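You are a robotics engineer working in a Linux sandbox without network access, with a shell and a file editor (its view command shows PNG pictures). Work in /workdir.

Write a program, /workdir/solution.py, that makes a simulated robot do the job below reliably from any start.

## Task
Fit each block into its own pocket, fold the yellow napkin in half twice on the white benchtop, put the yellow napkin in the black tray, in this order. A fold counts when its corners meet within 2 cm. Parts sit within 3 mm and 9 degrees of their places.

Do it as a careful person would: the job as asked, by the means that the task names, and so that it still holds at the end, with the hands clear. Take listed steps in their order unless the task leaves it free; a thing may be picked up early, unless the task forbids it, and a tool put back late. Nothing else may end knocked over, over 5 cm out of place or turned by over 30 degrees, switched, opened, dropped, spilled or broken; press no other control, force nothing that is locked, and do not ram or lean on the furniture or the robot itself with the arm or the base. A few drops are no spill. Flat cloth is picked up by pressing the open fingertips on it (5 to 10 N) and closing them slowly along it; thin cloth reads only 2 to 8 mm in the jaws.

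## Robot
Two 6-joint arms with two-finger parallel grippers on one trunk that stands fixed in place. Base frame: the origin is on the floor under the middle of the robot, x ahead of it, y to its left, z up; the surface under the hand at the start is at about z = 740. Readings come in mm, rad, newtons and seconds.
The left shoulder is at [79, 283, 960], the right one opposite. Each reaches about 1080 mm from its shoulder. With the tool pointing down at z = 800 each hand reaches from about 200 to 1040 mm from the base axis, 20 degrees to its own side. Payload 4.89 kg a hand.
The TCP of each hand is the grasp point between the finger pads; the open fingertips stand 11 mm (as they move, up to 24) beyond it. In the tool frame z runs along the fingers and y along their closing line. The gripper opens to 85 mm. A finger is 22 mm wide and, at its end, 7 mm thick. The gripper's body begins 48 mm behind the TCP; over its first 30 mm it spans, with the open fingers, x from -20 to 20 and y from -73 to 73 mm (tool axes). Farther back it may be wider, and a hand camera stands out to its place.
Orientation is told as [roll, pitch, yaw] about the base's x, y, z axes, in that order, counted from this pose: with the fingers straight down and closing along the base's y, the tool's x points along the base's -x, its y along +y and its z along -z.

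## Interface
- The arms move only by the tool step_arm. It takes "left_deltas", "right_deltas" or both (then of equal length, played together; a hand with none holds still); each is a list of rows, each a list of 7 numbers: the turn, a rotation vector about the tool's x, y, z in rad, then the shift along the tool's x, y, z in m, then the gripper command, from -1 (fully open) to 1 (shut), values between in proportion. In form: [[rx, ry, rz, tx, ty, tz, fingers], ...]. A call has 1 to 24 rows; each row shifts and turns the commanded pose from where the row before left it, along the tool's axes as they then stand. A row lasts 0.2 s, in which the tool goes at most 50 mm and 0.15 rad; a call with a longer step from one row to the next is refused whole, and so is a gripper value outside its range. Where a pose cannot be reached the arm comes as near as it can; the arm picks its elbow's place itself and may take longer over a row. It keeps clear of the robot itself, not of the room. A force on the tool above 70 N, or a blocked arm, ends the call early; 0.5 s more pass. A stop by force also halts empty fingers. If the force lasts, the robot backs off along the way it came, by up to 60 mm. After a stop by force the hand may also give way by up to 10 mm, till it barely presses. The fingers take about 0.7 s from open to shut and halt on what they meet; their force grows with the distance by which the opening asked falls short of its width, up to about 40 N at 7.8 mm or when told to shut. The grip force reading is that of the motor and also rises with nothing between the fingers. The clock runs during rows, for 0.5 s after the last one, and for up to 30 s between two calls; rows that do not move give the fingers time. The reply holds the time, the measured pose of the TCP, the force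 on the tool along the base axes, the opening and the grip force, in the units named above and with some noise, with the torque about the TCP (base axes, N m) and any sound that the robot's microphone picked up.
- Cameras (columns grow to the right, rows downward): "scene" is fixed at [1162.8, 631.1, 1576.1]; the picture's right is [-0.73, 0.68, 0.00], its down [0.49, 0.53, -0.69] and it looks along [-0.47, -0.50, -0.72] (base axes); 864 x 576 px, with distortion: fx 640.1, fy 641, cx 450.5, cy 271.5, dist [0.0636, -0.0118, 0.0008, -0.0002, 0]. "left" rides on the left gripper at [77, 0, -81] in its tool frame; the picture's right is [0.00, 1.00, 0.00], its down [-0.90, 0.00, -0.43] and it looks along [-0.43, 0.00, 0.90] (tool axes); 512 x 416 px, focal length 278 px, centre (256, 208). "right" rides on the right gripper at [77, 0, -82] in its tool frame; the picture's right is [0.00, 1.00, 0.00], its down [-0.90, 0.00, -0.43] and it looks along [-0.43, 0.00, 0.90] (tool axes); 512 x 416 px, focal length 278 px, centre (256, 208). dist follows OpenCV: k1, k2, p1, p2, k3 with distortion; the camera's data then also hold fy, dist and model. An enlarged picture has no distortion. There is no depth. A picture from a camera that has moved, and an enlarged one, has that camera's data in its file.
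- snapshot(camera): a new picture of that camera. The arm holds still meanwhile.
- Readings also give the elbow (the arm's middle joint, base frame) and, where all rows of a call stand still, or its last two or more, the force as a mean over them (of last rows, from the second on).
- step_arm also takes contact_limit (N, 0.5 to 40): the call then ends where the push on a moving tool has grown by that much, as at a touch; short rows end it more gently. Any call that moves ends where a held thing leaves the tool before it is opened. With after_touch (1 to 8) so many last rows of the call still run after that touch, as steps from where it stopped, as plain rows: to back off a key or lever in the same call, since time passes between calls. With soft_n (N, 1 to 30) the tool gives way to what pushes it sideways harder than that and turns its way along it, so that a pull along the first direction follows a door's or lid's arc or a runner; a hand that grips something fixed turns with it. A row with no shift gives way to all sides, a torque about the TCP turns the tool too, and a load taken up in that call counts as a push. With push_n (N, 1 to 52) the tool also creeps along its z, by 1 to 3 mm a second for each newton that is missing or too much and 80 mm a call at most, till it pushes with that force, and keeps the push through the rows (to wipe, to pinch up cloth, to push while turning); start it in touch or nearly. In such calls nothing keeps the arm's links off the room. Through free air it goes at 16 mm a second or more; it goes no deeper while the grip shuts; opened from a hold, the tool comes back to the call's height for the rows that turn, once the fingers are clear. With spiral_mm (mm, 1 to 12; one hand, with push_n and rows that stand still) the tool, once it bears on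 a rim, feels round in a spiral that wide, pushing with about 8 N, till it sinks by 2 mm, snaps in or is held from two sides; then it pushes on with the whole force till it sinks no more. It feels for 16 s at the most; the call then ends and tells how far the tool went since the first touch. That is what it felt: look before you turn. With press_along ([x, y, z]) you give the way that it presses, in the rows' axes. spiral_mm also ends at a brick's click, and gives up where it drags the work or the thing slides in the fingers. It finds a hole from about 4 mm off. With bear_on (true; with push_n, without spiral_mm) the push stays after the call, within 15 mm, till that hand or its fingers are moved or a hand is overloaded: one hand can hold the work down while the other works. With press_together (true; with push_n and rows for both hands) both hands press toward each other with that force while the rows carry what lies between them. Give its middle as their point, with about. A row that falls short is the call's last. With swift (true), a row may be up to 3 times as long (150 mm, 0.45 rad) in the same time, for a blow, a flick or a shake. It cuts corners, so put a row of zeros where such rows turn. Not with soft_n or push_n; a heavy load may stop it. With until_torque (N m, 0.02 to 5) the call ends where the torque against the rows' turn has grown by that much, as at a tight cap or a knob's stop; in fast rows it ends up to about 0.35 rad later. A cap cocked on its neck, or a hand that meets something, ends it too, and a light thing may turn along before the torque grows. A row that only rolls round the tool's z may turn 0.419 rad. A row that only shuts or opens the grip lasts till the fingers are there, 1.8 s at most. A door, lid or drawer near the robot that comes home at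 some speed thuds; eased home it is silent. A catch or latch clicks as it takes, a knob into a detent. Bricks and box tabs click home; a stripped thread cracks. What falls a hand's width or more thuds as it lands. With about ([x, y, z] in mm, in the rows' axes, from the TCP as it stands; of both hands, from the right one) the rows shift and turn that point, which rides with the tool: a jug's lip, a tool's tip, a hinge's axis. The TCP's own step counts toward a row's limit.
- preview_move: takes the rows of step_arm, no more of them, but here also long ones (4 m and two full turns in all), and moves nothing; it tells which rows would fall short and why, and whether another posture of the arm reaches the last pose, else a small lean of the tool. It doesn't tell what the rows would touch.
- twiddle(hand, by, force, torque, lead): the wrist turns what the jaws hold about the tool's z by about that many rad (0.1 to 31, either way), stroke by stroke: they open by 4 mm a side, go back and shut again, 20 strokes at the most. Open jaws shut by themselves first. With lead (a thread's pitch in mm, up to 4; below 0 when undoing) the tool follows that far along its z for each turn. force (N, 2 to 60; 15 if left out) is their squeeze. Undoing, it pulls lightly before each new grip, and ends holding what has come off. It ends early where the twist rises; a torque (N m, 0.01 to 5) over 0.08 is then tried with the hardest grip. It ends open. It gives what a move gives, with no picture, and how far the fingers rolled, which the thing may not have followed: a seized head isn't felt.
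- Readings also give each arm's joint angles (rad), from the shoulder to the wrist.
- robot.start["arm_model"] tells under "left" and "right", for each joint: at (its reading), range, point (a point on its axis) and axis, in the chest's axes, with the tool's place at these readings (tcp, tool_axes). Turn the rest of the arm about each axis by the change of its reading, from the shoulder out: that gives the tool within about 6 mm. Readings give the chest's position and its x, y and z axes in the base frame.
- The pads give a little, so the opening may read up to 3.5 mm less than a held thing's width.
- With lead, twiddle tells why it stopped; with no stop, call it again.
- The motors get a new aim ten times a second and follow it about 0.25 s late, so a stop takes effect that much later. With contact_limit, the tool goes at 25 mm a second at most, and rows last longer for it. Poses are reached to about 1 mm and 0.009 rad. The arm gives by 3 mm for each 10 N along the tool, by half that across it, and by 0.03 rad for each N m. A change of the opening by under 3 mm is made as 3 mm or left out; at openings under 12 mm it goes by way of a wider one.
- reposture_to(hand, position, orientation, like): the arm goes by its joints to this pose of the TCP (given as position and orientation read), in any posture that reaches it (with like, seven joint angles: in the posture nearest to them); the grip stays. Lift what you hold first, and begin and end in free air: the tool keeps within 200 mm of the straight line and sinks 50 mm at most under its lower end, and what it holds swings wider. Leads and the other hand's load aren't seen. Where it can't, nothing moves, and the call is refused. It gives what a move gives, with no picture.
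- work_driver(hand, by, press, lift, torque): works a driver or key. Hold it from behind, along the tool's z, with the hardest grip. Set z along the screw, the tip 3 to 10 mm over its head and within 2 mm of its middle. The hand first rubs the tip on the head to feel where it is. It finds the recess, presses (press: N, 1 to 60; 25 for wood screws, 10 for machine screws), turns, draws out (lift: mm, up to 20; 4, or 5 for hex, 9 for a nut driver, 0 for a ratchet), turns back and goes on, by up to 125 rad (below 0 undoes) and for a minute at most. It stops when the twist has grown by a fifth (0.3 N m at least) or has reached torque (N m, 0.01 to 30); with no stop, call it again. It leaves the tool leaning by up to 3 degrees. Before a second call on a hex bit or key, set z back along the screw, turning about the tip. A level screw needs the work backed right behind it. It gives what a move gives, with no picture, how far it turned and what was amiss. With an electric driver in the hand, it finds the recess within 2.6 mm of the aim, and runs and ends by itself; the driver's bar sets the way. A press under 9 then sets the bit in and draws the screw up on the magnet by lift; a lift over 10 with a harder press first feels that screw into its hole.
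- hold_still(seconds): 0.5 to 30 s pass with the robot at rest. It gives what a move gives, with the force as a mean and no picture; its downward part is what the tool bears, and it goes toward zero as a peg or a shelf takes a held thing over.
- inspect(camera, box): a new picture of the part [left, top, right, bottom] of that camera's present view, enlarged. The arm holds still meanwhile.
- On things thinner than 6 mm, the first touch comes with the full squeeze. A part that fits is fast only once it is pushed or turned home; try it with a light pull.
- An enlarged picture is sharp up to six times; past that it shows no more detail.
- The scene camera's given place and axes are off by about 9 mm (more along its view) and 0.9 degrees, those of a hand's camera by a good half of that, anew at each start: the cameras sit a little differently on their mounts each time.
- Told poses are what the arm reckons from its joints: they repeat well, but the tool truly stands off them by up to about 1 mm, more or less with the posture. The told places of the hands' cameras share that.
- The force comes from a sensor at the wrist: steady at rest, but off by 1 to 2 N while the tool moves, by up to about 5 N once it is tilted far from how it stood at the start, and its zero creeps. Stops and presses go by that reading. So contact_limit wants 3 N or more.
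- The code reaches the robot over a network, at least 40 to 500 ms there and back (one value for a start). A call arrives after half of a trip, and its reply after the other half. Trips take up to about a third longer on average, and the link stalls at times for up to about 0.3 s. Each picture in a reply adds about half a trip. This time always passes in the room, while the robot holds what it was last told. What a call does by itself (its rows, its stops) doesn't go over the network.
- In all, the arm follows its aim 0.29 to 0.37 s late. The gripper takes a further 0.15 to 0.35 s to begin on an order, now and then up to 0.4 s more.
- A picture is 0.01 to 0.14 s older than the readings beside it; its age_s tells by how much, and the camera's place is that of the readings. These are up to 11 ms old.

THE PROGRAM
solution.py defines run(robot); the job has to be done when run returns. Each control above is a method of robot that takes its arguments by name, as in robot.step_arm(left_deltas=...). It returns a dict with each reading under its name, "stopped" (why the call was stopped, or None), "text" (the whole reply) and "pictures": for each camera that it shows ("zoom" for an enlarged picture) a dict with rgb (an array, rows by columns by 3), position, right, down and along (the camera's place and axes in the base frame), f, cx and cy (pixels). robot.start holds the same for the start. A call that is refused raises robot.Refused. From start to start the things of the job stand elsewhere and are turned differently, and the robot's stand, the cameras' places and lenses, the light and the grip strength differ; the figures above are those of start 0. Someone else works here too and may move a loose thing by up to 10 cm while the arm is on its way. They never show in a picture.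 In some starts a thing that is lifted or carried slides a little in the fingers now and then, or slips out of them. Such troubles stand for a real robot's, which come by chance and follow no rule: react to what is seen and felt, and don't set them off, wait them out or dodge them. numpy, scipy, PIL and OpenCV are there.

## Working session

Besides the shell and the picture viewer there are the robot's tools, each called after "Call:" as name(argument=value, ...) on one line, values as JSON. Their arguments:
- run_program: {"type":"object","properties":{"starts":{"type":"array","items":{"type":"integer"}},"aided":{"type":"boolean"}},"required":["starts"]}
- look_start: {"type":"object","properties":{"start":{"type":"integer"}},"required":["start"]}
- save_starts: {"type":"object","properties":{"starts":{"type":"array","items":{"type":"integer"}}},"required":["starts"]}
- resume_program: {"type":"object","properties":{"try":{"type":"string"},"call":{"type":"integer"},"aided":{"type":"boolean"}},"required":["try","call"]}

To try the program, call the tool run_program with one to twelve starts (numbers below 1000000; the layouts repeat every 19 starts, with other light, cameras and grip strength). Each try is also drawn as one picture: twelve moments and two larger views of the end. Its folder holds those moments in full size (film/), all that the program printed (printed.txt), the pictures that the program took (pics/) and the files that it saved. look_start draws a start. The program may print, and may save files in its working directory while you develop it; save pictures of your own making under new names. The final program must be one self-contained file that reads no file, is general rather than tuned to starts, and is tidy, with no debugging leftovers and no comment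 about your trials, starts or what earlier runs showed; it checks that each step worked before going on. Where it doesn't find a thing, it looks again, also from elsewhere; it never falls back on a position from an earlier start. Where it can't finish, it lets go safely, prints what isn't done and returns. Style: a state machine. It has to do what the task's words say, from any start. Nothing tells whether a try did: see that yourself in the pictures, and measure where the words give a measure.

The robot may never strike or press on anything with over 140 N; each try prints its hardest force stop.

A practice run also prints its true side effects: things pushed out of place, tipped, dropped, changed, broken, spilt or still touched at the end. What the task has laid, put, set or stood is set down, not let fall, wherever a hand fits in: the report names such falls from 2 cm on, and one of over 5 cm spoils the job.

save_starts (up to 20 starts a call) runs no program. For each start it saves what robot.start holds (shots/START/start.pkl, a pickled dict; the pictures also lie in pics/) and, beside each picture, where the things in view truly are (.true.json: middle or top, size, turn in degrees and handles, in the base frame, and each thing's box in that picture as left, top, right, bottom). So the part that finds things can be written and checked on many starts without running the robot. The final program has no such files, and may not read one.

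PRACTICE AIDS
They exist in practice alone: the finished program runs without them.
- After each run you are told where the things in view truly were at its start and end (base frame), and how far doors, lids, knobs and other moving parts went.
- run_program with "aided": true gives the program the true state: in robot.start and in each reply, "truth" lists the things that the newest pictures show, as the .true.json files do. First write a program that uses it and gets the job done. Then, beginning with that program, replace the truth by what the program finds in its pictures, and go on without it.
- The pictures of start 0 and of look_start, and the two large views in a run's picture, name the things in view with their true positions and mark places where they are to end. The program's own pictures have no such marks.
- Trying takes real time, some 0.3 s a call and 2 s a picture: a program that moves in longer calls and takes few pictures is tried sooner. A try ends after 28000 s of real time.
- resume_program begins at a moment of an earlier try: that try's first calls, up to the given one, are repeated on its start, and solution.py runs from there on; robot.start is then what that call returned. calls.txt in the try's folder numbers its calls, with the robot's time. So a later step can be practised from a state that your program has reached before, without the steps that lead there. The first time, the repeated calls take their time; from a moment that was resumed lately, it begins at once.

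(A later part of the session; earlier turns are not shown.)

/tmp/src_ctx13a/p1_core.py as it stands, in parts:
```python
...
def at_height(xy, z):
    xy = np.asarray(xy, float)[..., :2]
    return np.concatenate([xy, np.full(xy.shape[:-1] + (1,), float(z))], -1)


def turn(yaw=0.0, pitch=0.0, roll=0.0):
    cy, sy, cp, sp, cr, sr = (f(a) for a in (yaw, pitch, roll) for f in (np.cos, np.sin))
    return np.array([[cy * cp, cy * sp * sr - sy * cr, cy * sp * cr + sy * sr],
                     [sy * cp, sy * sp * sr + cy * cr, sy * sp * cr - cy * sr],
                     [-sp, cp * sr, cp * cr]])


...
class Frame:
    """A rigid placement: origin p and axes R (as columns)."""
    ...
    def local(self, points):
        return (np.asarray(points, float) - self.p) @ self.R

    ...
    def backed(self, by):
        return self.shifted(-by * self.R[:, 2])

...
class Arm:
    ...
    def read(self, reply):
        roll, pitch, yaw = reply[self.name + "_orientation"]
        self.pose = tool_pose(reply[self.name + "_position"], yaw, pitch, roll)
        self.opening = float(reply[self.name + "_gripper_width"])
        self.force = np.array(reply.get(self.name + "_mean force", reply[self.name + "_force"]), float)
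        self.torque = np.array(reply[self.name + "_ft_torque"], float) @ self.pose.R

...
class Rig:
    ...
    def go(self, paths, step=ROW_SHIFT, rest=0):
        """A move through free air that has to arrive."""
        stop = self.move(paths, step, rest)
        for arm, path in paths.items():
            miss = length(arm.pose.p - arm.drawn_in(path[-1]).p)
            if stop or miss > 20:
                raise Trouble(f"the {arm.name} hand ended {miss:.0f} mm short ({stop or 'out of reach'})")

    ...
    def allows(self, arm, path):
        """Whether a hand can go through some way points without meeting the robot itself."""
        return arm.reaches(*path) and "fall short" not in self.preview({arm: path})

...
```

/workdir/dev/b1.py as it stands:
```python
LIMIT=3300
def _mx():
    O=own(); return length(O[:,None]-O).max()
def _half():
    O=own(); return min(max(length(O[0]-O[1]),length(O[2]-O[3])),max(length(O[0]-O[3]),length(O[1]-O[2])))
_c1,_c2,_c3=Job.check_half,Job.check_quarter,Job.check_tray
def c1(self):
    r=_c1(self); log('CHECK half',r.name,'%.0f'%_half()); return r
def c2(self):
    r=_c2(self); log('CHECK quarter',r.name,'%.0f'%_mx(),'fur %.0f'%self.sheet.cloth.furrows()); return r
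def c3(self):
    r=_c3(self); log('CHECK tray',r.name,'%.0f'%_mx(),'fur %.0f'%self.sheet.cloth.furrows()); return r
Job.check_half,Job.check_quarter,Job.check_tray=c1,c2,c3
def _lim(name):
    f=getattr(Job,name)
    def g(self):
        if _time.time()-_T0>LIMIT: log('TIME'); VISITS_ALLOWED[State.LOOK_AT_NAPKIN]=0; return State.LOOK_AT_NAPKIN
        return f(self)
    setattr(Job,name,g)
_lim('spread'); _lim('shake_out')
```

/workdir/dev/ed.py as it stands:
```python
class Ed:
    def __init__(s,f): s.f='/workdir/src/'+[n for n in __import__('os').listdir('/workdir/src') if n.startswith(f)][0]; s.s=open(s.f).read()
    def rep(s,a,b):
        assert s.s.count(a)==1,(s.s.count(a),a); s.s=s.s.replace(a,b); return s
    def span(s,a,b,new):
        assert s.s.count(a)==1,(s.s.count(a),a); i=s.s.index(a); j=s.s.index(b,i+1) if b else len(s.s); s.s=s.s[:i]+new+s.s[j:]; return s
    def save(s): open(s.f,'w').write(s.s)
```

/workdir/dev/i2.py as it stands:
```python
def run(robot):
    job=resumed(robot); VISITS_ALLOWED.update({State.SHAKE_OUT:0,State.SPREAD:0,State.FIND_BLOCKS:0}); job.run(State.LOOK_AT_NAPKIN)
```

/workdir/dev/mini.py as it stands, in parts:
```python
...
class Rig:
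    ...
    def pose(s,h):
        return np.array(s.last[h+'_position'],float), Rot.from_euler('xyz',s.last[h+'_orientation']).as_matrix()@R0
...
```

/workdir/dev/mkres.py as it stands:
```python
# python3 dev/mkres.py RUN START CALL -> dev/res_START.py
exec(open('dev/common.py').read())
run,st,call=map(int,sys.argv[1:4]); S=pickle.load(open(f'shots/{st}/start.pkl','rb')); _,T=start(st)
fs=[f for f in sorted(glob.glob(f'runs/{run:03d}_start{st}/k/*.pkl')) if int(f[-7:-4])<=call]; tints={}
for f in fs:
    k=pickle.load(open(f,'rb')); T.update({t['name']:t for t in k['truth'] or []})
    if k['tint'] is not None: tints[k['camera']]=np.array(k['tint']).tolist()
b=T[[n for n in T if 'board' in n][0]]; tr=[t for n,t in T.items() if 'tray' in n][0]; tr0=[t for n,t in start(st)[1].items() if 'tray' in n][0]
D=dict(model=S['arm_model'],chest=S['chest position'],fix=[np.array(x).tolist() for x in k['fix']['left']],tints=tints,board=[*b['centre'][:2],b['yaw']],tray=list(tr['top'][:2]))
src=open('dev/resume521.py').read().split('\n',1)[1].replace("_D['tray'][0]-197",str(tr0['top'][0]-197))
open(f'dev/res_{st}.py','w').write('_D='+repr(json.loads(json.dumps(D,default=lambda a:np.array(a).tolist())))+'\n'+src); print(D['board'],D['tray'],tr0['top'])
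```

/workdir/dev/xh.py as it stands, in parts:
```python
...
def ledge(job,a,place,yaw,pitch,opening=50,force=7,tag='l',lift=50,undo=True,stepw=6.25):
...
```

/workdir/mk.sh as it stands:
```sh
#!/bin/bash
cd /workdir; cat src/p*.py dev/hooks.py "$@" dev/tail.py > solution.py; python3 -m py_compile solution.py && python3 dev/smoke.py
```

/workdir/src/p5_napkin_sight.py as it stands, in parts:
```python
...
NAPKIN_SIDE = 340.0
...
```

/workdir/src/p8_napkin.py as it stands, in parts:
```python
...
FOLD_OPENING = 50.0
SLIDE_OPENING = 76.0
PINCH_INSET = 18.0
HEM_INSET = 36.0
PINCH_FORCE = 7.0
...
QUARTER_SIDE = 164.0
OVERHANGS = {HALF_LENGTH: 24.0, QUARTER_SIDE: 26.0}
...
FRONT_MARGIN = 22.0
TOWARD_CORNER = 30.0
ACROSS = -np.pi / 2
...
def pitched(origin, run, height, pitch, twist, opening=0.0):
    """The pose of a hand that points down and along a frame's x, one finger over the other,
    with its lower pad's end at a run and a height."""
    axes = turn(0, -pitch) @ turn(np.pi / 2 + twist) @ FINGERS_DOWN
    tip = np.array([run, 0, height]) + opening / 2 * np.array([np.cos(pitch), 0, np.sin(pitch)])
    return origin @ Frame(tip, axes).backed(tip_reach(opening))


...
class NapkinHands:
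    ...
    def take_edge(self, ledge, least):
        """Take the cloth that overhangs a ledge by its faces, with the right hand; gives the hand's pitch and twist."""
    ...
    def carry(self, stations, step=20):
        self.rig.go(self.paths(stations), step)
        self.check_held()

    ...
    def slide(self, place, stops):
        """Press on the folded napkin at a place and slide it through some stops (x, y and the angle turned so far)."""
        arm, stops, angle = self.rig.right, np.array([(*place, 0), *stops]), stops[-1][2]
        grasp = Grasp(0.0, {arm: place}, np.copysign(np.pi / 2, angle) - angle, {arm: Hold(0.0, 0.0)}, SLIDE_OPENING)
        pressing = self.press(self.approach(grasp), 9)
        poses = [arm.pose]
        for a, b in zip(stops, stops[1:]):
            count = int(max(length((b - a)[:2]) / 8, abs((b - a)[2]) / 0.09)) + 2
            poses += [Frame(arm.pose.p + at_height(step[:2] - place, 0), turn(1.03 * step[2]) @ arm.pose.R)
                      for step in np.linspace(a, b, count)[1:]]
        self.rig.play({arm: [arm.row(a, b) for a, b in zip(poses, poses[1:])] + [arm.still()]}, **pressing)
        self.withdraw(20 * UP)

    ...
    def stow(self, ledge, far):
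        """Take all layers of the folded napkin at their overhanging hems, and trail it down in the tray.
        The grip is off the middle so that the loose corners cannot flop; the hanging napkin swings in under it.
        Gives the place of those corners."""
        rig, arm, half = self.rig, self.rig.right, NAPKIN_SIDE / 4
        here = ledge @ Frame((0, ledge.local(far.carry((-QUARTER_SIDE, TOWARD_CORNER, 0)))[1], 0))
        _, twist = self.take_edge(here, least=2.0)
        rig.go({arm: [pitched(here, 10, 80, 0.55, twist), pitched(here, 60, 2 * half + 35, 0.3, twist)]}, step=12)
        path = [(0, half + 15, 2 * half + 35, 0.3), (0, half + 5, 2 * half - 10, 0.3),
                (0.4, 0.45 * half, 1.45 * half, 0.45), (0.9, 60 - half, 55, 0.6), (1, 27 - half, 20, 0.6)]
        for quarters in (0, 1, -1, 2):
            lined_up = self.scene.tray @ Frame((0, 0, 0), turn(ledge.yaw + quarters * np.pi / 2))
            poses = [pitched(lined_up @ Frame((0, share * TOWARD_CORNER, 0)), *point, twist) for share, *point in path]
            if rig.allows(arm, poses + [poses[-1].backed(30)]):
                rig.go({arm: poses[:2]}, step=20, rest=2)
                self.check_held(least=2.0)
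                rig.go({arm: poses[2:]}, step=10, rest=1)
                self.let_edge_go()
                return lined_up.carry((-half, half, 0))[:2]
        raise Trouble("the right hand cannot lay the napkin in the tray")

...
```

```bash
cd /workdir && grep "NAP\|CRASH\|STATE\|IRON\|GAPS\|PRINT\|CLOTH\|FAR\|FACES\|CHECK" runs/089_start111/log.txt | cut -c1-200; python3 dev/sh.py 3 500 89_111 s_ 
```

```text
[0 0s/4] STATE look_at_napkin 
[7 523s/14] NAP look_at_napkin [[929, 81, 753], [609, 85, 751], [605, -244, 757], [928, -237, 750]] open 1.0 top 757.0
[7 523s/14] CLOTH area 0.95 sides [329, 334, 332, 330] misfit 6 hems [(337, 2), (327, 2), (325, 2), (325, 2)]
[7 523s/14] STATE smooth 
[7 523s/14] STATE iron 
[7 523s/14] IRON [602.99, 86.14] [-0.71, 0.71] 0.0 True
[12 539s/34] IRON [600.54, -243.44] [-0.71, -0.7] 0.0 True
[18 551s/55] IRON [934.59, -243.66] [0.71, -0.7] 0.0 True
[24 563s/76] IRON [933.17, 89.16] [0.7, 0.71] 0.0 True
[37 586s/107] NAP iron [[933, 83, 749], [607, 87, 748], [600, -247, 747], [934, -242, 747]] open 1.0 top 750.0
[37 586s/107] CLOTH area 0.95 sides [329, 334, 332, 330] misfit 8 hems [(337, 2), (337, 2), (325, 2), (325, 2)]
[37 586s/107] STATE fold_once 
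[48 618s/171] NAP h_fold_once [[558, 84, 793], [537, 86, 791], [539, -248, 784], [554, -239, 787]] open 0.11 top 951.0
[53 631s/213] STATE check_half 
[60 642s/224] NAP check_half [[610, 85, 741], [613, 84, 749], [609, -248, 752], [608, -242, 741]] open 0.5 top 752.0
[60 642s/224] CLOTH area 0.48 sides [336, 165, 333, 163] misfit 4 hems [(337, 2), (335, 2), (167, 2), (157, 2)]
[60 642s/224] GAPS check_half [8, 333, 327, 332, 326, 12] MAX 333 
[61 642s/225] CHECK half TURN_HALF 13
[61 642s/225] STATE turn_half 
[71 672s/273] STATE fold_twice 
[75 680s/281] NAP fold_twice [[877, 7, 741], [876, 3, 750], [550, 13, 749], [563, 11, 729]] open 0.5 top 750.0
[75 680s/281] CLOTH area 0.46 sides [326, 159, 329, 165] misfit 5 hems [(317, 2), (275, 1), (157, 2), (127, 1)]
[75 680s/281] GAPS fold_twice [9, 327, 314, 326, 313, 23] MAX 327 
[76 680s/282] FAR [880.17, -72.07] over 25.82 yaw -0.01
[81 699s/305] FACES right 2.0 pitch 0.85 [573.0, -70.0]
[86 714s/364] STATE check_quarter 
[90 723s/376] NAP check_quarter [[878, 7, 741], [880, 4, 741], [884, 10, 741], [873, 9, 755]] open 0.26 top 755.0
[90 723s/376] CLOTH area 0.24 sides [166, 165, 163, 166] misfit 4 hems [(165, 2), (162, 2), (162, 2), (160, 2)]
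[90 723s/376] GAPS check_quarter [3, 6, 15, 7, 16, 17] MAX 18 [[2, -3, 0], [6, 3, 0], [-5, 2, 14]]
[91 723s/377] CHECK quarter SLIDE_TO_EDGE 18 fur 0
[91 723s/377] STATE slide_to_edge 
[100 750s/425] STATE stow 
[104 759s/434] NAP stow [[559, 7, 728], [555, 9, 738], [550, 13, 736], [548, 2, 748]] open 0.26 top 755.0
[104 759s/434] CLOTH area 0.24 sides [170, 166, 164, 166] misfit 4 hems [(165, 2), (162, 2), (160, 2), (160, 2)]
[104 759s/434] GAPS stow [10, 13, 23, 6, 14, 16] MAX 23 [[-4, 2, 10], [-9, 6, 8], [-11, -5, 20]]
[105 759s/435] FAR [716.63, -65.51] over 20.33 yaw 0.02
[105 759s/435] STATE slide_to_edge 
[114 780s/466] STATE stow 
[118 789s/474] NAP stow [[557, 8, 728], [554, 9, 737], [548, 14, 735], [546, 3, 746]] open 0.27 top 755.0
[118 789s/474] CLOTH area 0.24 sides [166, 164, 166, 169] misfit 5 hems [(165, 2), (160, 2), (160, 2), (157, 2)]
[118 789s/474] GAPS stow [9, 12, 21, 8, 13, 15] MAX 22 [[-3, 1, 9], [-9, 6, 7], [-11, -5, 18]]
[119 789s/475] FAR [714.35, -66.77] over 22.64 yaw 0.01
[124 808s/502] FACES right 3.2 pitch 0.85 [573.0, -39.0]
[132 830s/605] STATE pat_down 
[136 839s/614] NAP pat_down [[681, -333, 747], [689, -308, 753], [681, -307, 752], [687, -315, 770]] open 0.25 top 770.0
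[136 839s/614] CLOTH area 0.24 sides [165, 170, 163, 163] misfit 5 hems [(172, 2), (165, 2), (157, 2), (135, 1)]
[136 839s/614] GAPS pat_down [26, 26, 29, 8, 18, 20] MAX 30 [[8, 25, 6], [0, 26, 5], [6, 18, 23]]
[138 846s/620] IRON [682.76, -299.68] [-0.75, 0.67] 9.0 True
[143 859s/648] STATE check_tray 
[147 868s/656] NAP check_tray [[680, -333, 747], [687, -307, 745], [680, -305, 745], [680, -311, 760]] open 0.26 top 769.0
[147 868s/656] CLOTH area 0.24 sides [165, 169, 165, 167] misfit 5 hems [(170, 2), (157, 2), (150, 1), (127, 1)]
[147 868s/656] GAPS check_tray [27, 28, 25, 7, 17, 16] MAX 28 [[7, 26, -2], [0, 28, -2], [0, 22, 13]]
[148 868s/658] CHECK tray FIND_BLOCKS 28 fur 0
[150 877s/662] PRINT Done.
```

```bash
cd /workdir && python3 - <<'E'
exec(open('dev/ed.py').read())
e=Ed('p8')
e.rep('TOWARD_CORNER = 30.0','TOWARD_CORNER = 47.0')
e.span('        rig, arm, half = self.rig, self.rig.right, NAPKIN_SIDE / 4','            if rig.allows(arm, poses + [poses[-1].backed(30)]):','''        rig, arm, half = self.rig, self.rig.right, QUARTER_SIDE / 2
        grip = np.array([OVERHANGS[QUARTER_SIDE] - half, TOWARD_CORNER, 0])
        slant = (half, -half, 0) - grip
        here = ledge @ Frame((0, ledge.local(far.carry((-QUARTER_SIDE, TOWARD_CORNER, 0)))[1], 0))
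        _, twist = self.take_edge(here, least=2.0)

        def along_slant(origin, path):
            return [pitched(origin @ Frame(share * slant), 0, height, lean, twist) for share, height, lean in path]

        rig.go({arm: along_slant(here, [(0.06, 80, 0.55), (0.4, 245, 0.3)])}, step=12)
        for quarters in (0, 1, -1, 2):
            lined_up = self.scene.tray @ Frame((0, 0, 0), turn(ledge.yaw + quarters * np.pi / 2))
            poses = along_slant(lined_up @ Frame(grip),
                                [(1.03, 245, 0.3), (0.98, 205, 0.3), (0.66, 157, 0.45), (0.22, 62, 0.6), (0, 20, 0.6)])
''')
e.rep('''        The grip is off the middle so that the loose corners cannot flop; the hanging napkin swings in under it.
        Gives the place of those corners."""''','''        The grip is close to the loose corners so that they cannot flop, and the napkin hangs from it on a slant.
        Gives the place of those corners in the tray."""''')
e.rep('at_height(step[:2] - place, 0), turn(1.03 * step[2]) @ arm.pose.R)','at_height(SLIDE_LAG * (step[:2] - place), 0),\n                            turn(SLIDE_LAG * step[2]) @ arm.pose.R) for step in np.linspace(a, b, count)[1:]]')
e.rep('\n                      for step in np.linspace(a, b, count)[1:]]','')
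e.rep('SLIDE_OPENING = 76.0\n','SLIDE_OPENING = 76.0\nSLIDE_LAG = 1.03\n')
e.save()
E
grep -n -A13 "def slide(self" src/p8*.py; awk 'length>120 {print FILENAME": "$0}' src/*.py; ./mk.sh dev/b1.py dev/res_111.py dev/i2.py
```

```text
475:    def slide(self, place, stops):
476-        """Press on the folded napkin at a place and slide it through some stops (x, y and the angle turned so far)."""
477-        arm, stops, angle = self.rig.right, np.array([(*place, 0), *stops]), stops[-1][2]
478-        grasp = Grasp(0.0, {arm: place}, np.copysign(np.pi / 2, angle) - angle, {arm: Hold(0.0, 0.0)}, SLIDE_OPENING)
479-        pressing = self.press(self.approach(grasp), 9)
480-        poses = [arm.pose]
481-        for a, b in zip(stops, stops[1:]):
482-            count = int(max(length((b - a)[:2]) / 8, abs((b - a)[2]) / 0.09)) + 2
483-            poses += [Frame(arm.pose.p + at_height(SLIDE_LAG * (step[:2] - place), 0),
484-                            turn(SLIDE_LAG * step[2]) @ arm.pose.R) for step in np.linspace(a, b, count)[1:]]
485-        self.rig.play({arm: [arm.row(a, b) for a, b in zip(poses, poses[1:])] + [arm.still()]}, **pressing)
486-        self.withdraw(20 * UP)
487-
488-    def find_ledge(self, y, depth):
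smoke ok
```

Call:
resume_program(try="086_start111", call=258, aided=true)

```text
start 111: the program ran to its end; ended at 851 s after 142 calls; force stops 0; side effects: none; picture: runs/090_start111/film.png
truly, at the start (base frame, mm): block board middle [984.0, 212.0, 750.0], turned -167.0 degrees; square block middle [639.0, 424.0, 761.0], turned 31.0 degrees; round block middle [780.0, 490.0, 761.0], turned -23.0 degrees; hexagonal block middle [709.0, 484.0, 761.0], turned -105.0 degrees; triangular block middle [677.0, 184.0, 761.0], turned 51.0 degrees; oblong block middle [797.0, 103.0, 761.0], turned -97.0 degrees; half-round block middle [652.0, 88.0, 761.0], turned 31.0 degrees; pentagonal block middle [782.0, 328.0, 761.0], turned 129.0 degrees; oval block middle [671.0, 347.0, 761.0], turned 4.0 degrees; trapezoid block middle [696.0, 249.0, 761.0], turned -75.0 degrees; yellow napkin middle [874.0, -107.0, 759.0], its own corners [[879.0, -15.0, 741.0], [828.0, -71.0, 741.0], [921.0, -231.0, 741.0], [940.0, -30.0, 741.0]], 30% lying open; white benchtop top [925.0, -50.0, 740.0], turned -90.0 degrees; kit tray top [770.0, -385.0, 744.0], turned -90.0 degrees
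truly, at the end (base frame, mm): block board middle [983.0, 211.0, 750.0], turned -166.0 degrees; square block middle [1050.0, 170.0, 768.0], turned 14.0 degrees; round block middle [997.0, 157.0, 768.0], turned -29.0 degrees; hexagonal block middle [942.0, 143.0, 768.0], turned -106.0 degrees; triangular block middle [1033.0, 226.0, 768.0], turned 73.0 degrees; oblong block middle [983.0, 211.0, 768.0], turned -166.0 degrees; half-round block middle [929.0, 197.0, 768.0], turned -167.0 degrees; pentagonal block middle [1023.0, 278.0, 768.0], turned 121.0 degrees; oval block middle [970.0, 266.0, 768.0], turned 13.0 degrees; trapezoid block middle [915.0, 252.0, 768.0], turned -166.0 degrees; yellow napkin middle [762.0, -382.0, 750.0], its own corners [[685.0, -303.0, 745.0], [689.0, -302.0, 745.0], [683.0, -299.0, 745.0], [684.0, -312.0, 756.0]], 25% lying open; white benchtop top [925.0, -50.0, 740.0], turned -90.0 degrees; kit tray top [770.0, -385.0, 744.0], turned -90.0 degrees
```

```bash
cd /workdir && grep "NAP\|CRASH\|GAPS\|PRINT\|CLOTH\|FAR\|FACES\|CHECK" runs/090_start111/log.txt | cut -c1-200 | tail -28; python3 dev/sh.py 4 400 89_111,90_111 s_stow,g_stow,s_pat,s_check_t 
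```

```text
[37 587s/123] CLOTH area 0.95 sides [330, 333, 332, 331] misfit 7 hems [(340, 2), (337, 2), (327, 2), (325, 2)]
[49 620s/196] NAP h_fold_once [[553, 83, 792], [532, 86, 790], [537, -249, 784], [554, -239, 788]] open 0.11 top 951.0
[61 644s/252] NAP check_half [[609, 86, 741], [613, 85, 749], [607, -248, 752], [606, -242, 741]] open 0.5 top 752.0
[61 644s/252] CLOTH area 0.48 sides [165, 333, 163, 336] misfit 4 hems [(340, 2), (332, 2), (170, 2), (157, 2)]
[61 644s/252] GAPS check_half [9, 334, 328, 333, 327, 12] MAX 334 
[62 644s/253] CHECK half TURN_HALF 13
[76 683s/317] NAP fold_twice [[877, 7, 741], [877, 2, 750], [552, 12, 750], [562, 10, 730]] open 0.5 top 750.0
[76 683s/317] CLOTH area 0.46 sides [327, 160, 329, 165] misfit 4 hems [(327, 2), (267, 1), (155, 2), (140, 1)]
[76 683s/317] GAPS fold_twice [10, 325, 315, 325, 315, 22] MAX 325 
[77 683s/318] FAR [880.97, -72.79] over 25.02 yaw -0.0
[82 701s/339] FACES right 2.0 pitch 0.85 [573.0, -72.0]
[91 725s/398] NAP check_quarter [[878, 6, 741], [880, 3, 741], [885, 10, 741], [874, 8, 755]] open 0.25 top 755.0
[91 725s/398] CLOTH area 0.24 sides [166, 164, 161, 166] misfit 4 hems [(165, 2), (165, 2), (165, 2), (162, 2)]
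[91 725s/398] GAPS check_quarter [3, 8, 14, 8, 16, 17] MAX 18 [[2, -3, 0], [7, 4, 0], [-4, 2, 14]]
[92 725s/399] CHECK quarter SLIDE_TO_EDGE 18 fur 0
[105 760s/453] NAP stow [[552, 3, 724], [548, 5, 732], [544, 10, 729], [540, -2, 740]] open 0.27 top 755.0
[105 760s/453] CLOTH area 0.24 sides [170, 165, 163, 163] misfit 4 hems [(160, 2), (157, 2), (132, 0), (117, 1)]
[105 760s/453] GAPS stow [9, 11, 20, 7, 13, 16] MAX 21 [[-4, 2, 8], [-8, 7, 5], [-12, -5, 16]]
[106 760s/454] FAR [709.7, -66.06] over 27.15 yaw 0.04
[111 779s/479] FACES right 3.2 pitch 0.85 [573.0, -26.0]
[124 813s/587] NAP pat_down [[685, -304, 745], [689, -302, 745], [683, -300, 745], [685, -312, 756]] open 0.25 top 767.0
[124 813s/587] CLOTH area 0.23 sides [169, 173, 157, 158] misfit 6 hems [(172, 2), (170, 2), (110, 1), (102, 1)]
[124 813s/587] GAPS pat_down [4, 4, 13, 6, 15, 16] MAX 16 [[4, 2, 0], [-2, 4, 0], [0, -8, 11]]
[135 842s/619] NAP check_tray [[685, -303, 745], [689, -302, 745], [683, -299, 745], [684, -312, 756]] open 0.25 top 767.0
[135 842s/619] CLOTH area 0.23 sides [169, 173, 157, 158] misfit 7 hems [(172, 2), (172, 2), (135, 1), (115, 1)]
[135 842s/619] GAPS check_tray [4, 4, 14, 6, 15, 17] MAX 17 [[4, 1, 0], [-2, 4, 0], [-1, -9, 11]]
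[136 842s/620] CHECK tray FIND_BLOCKS 17 fur 0
[138 851s/625] PRINT Done.
```

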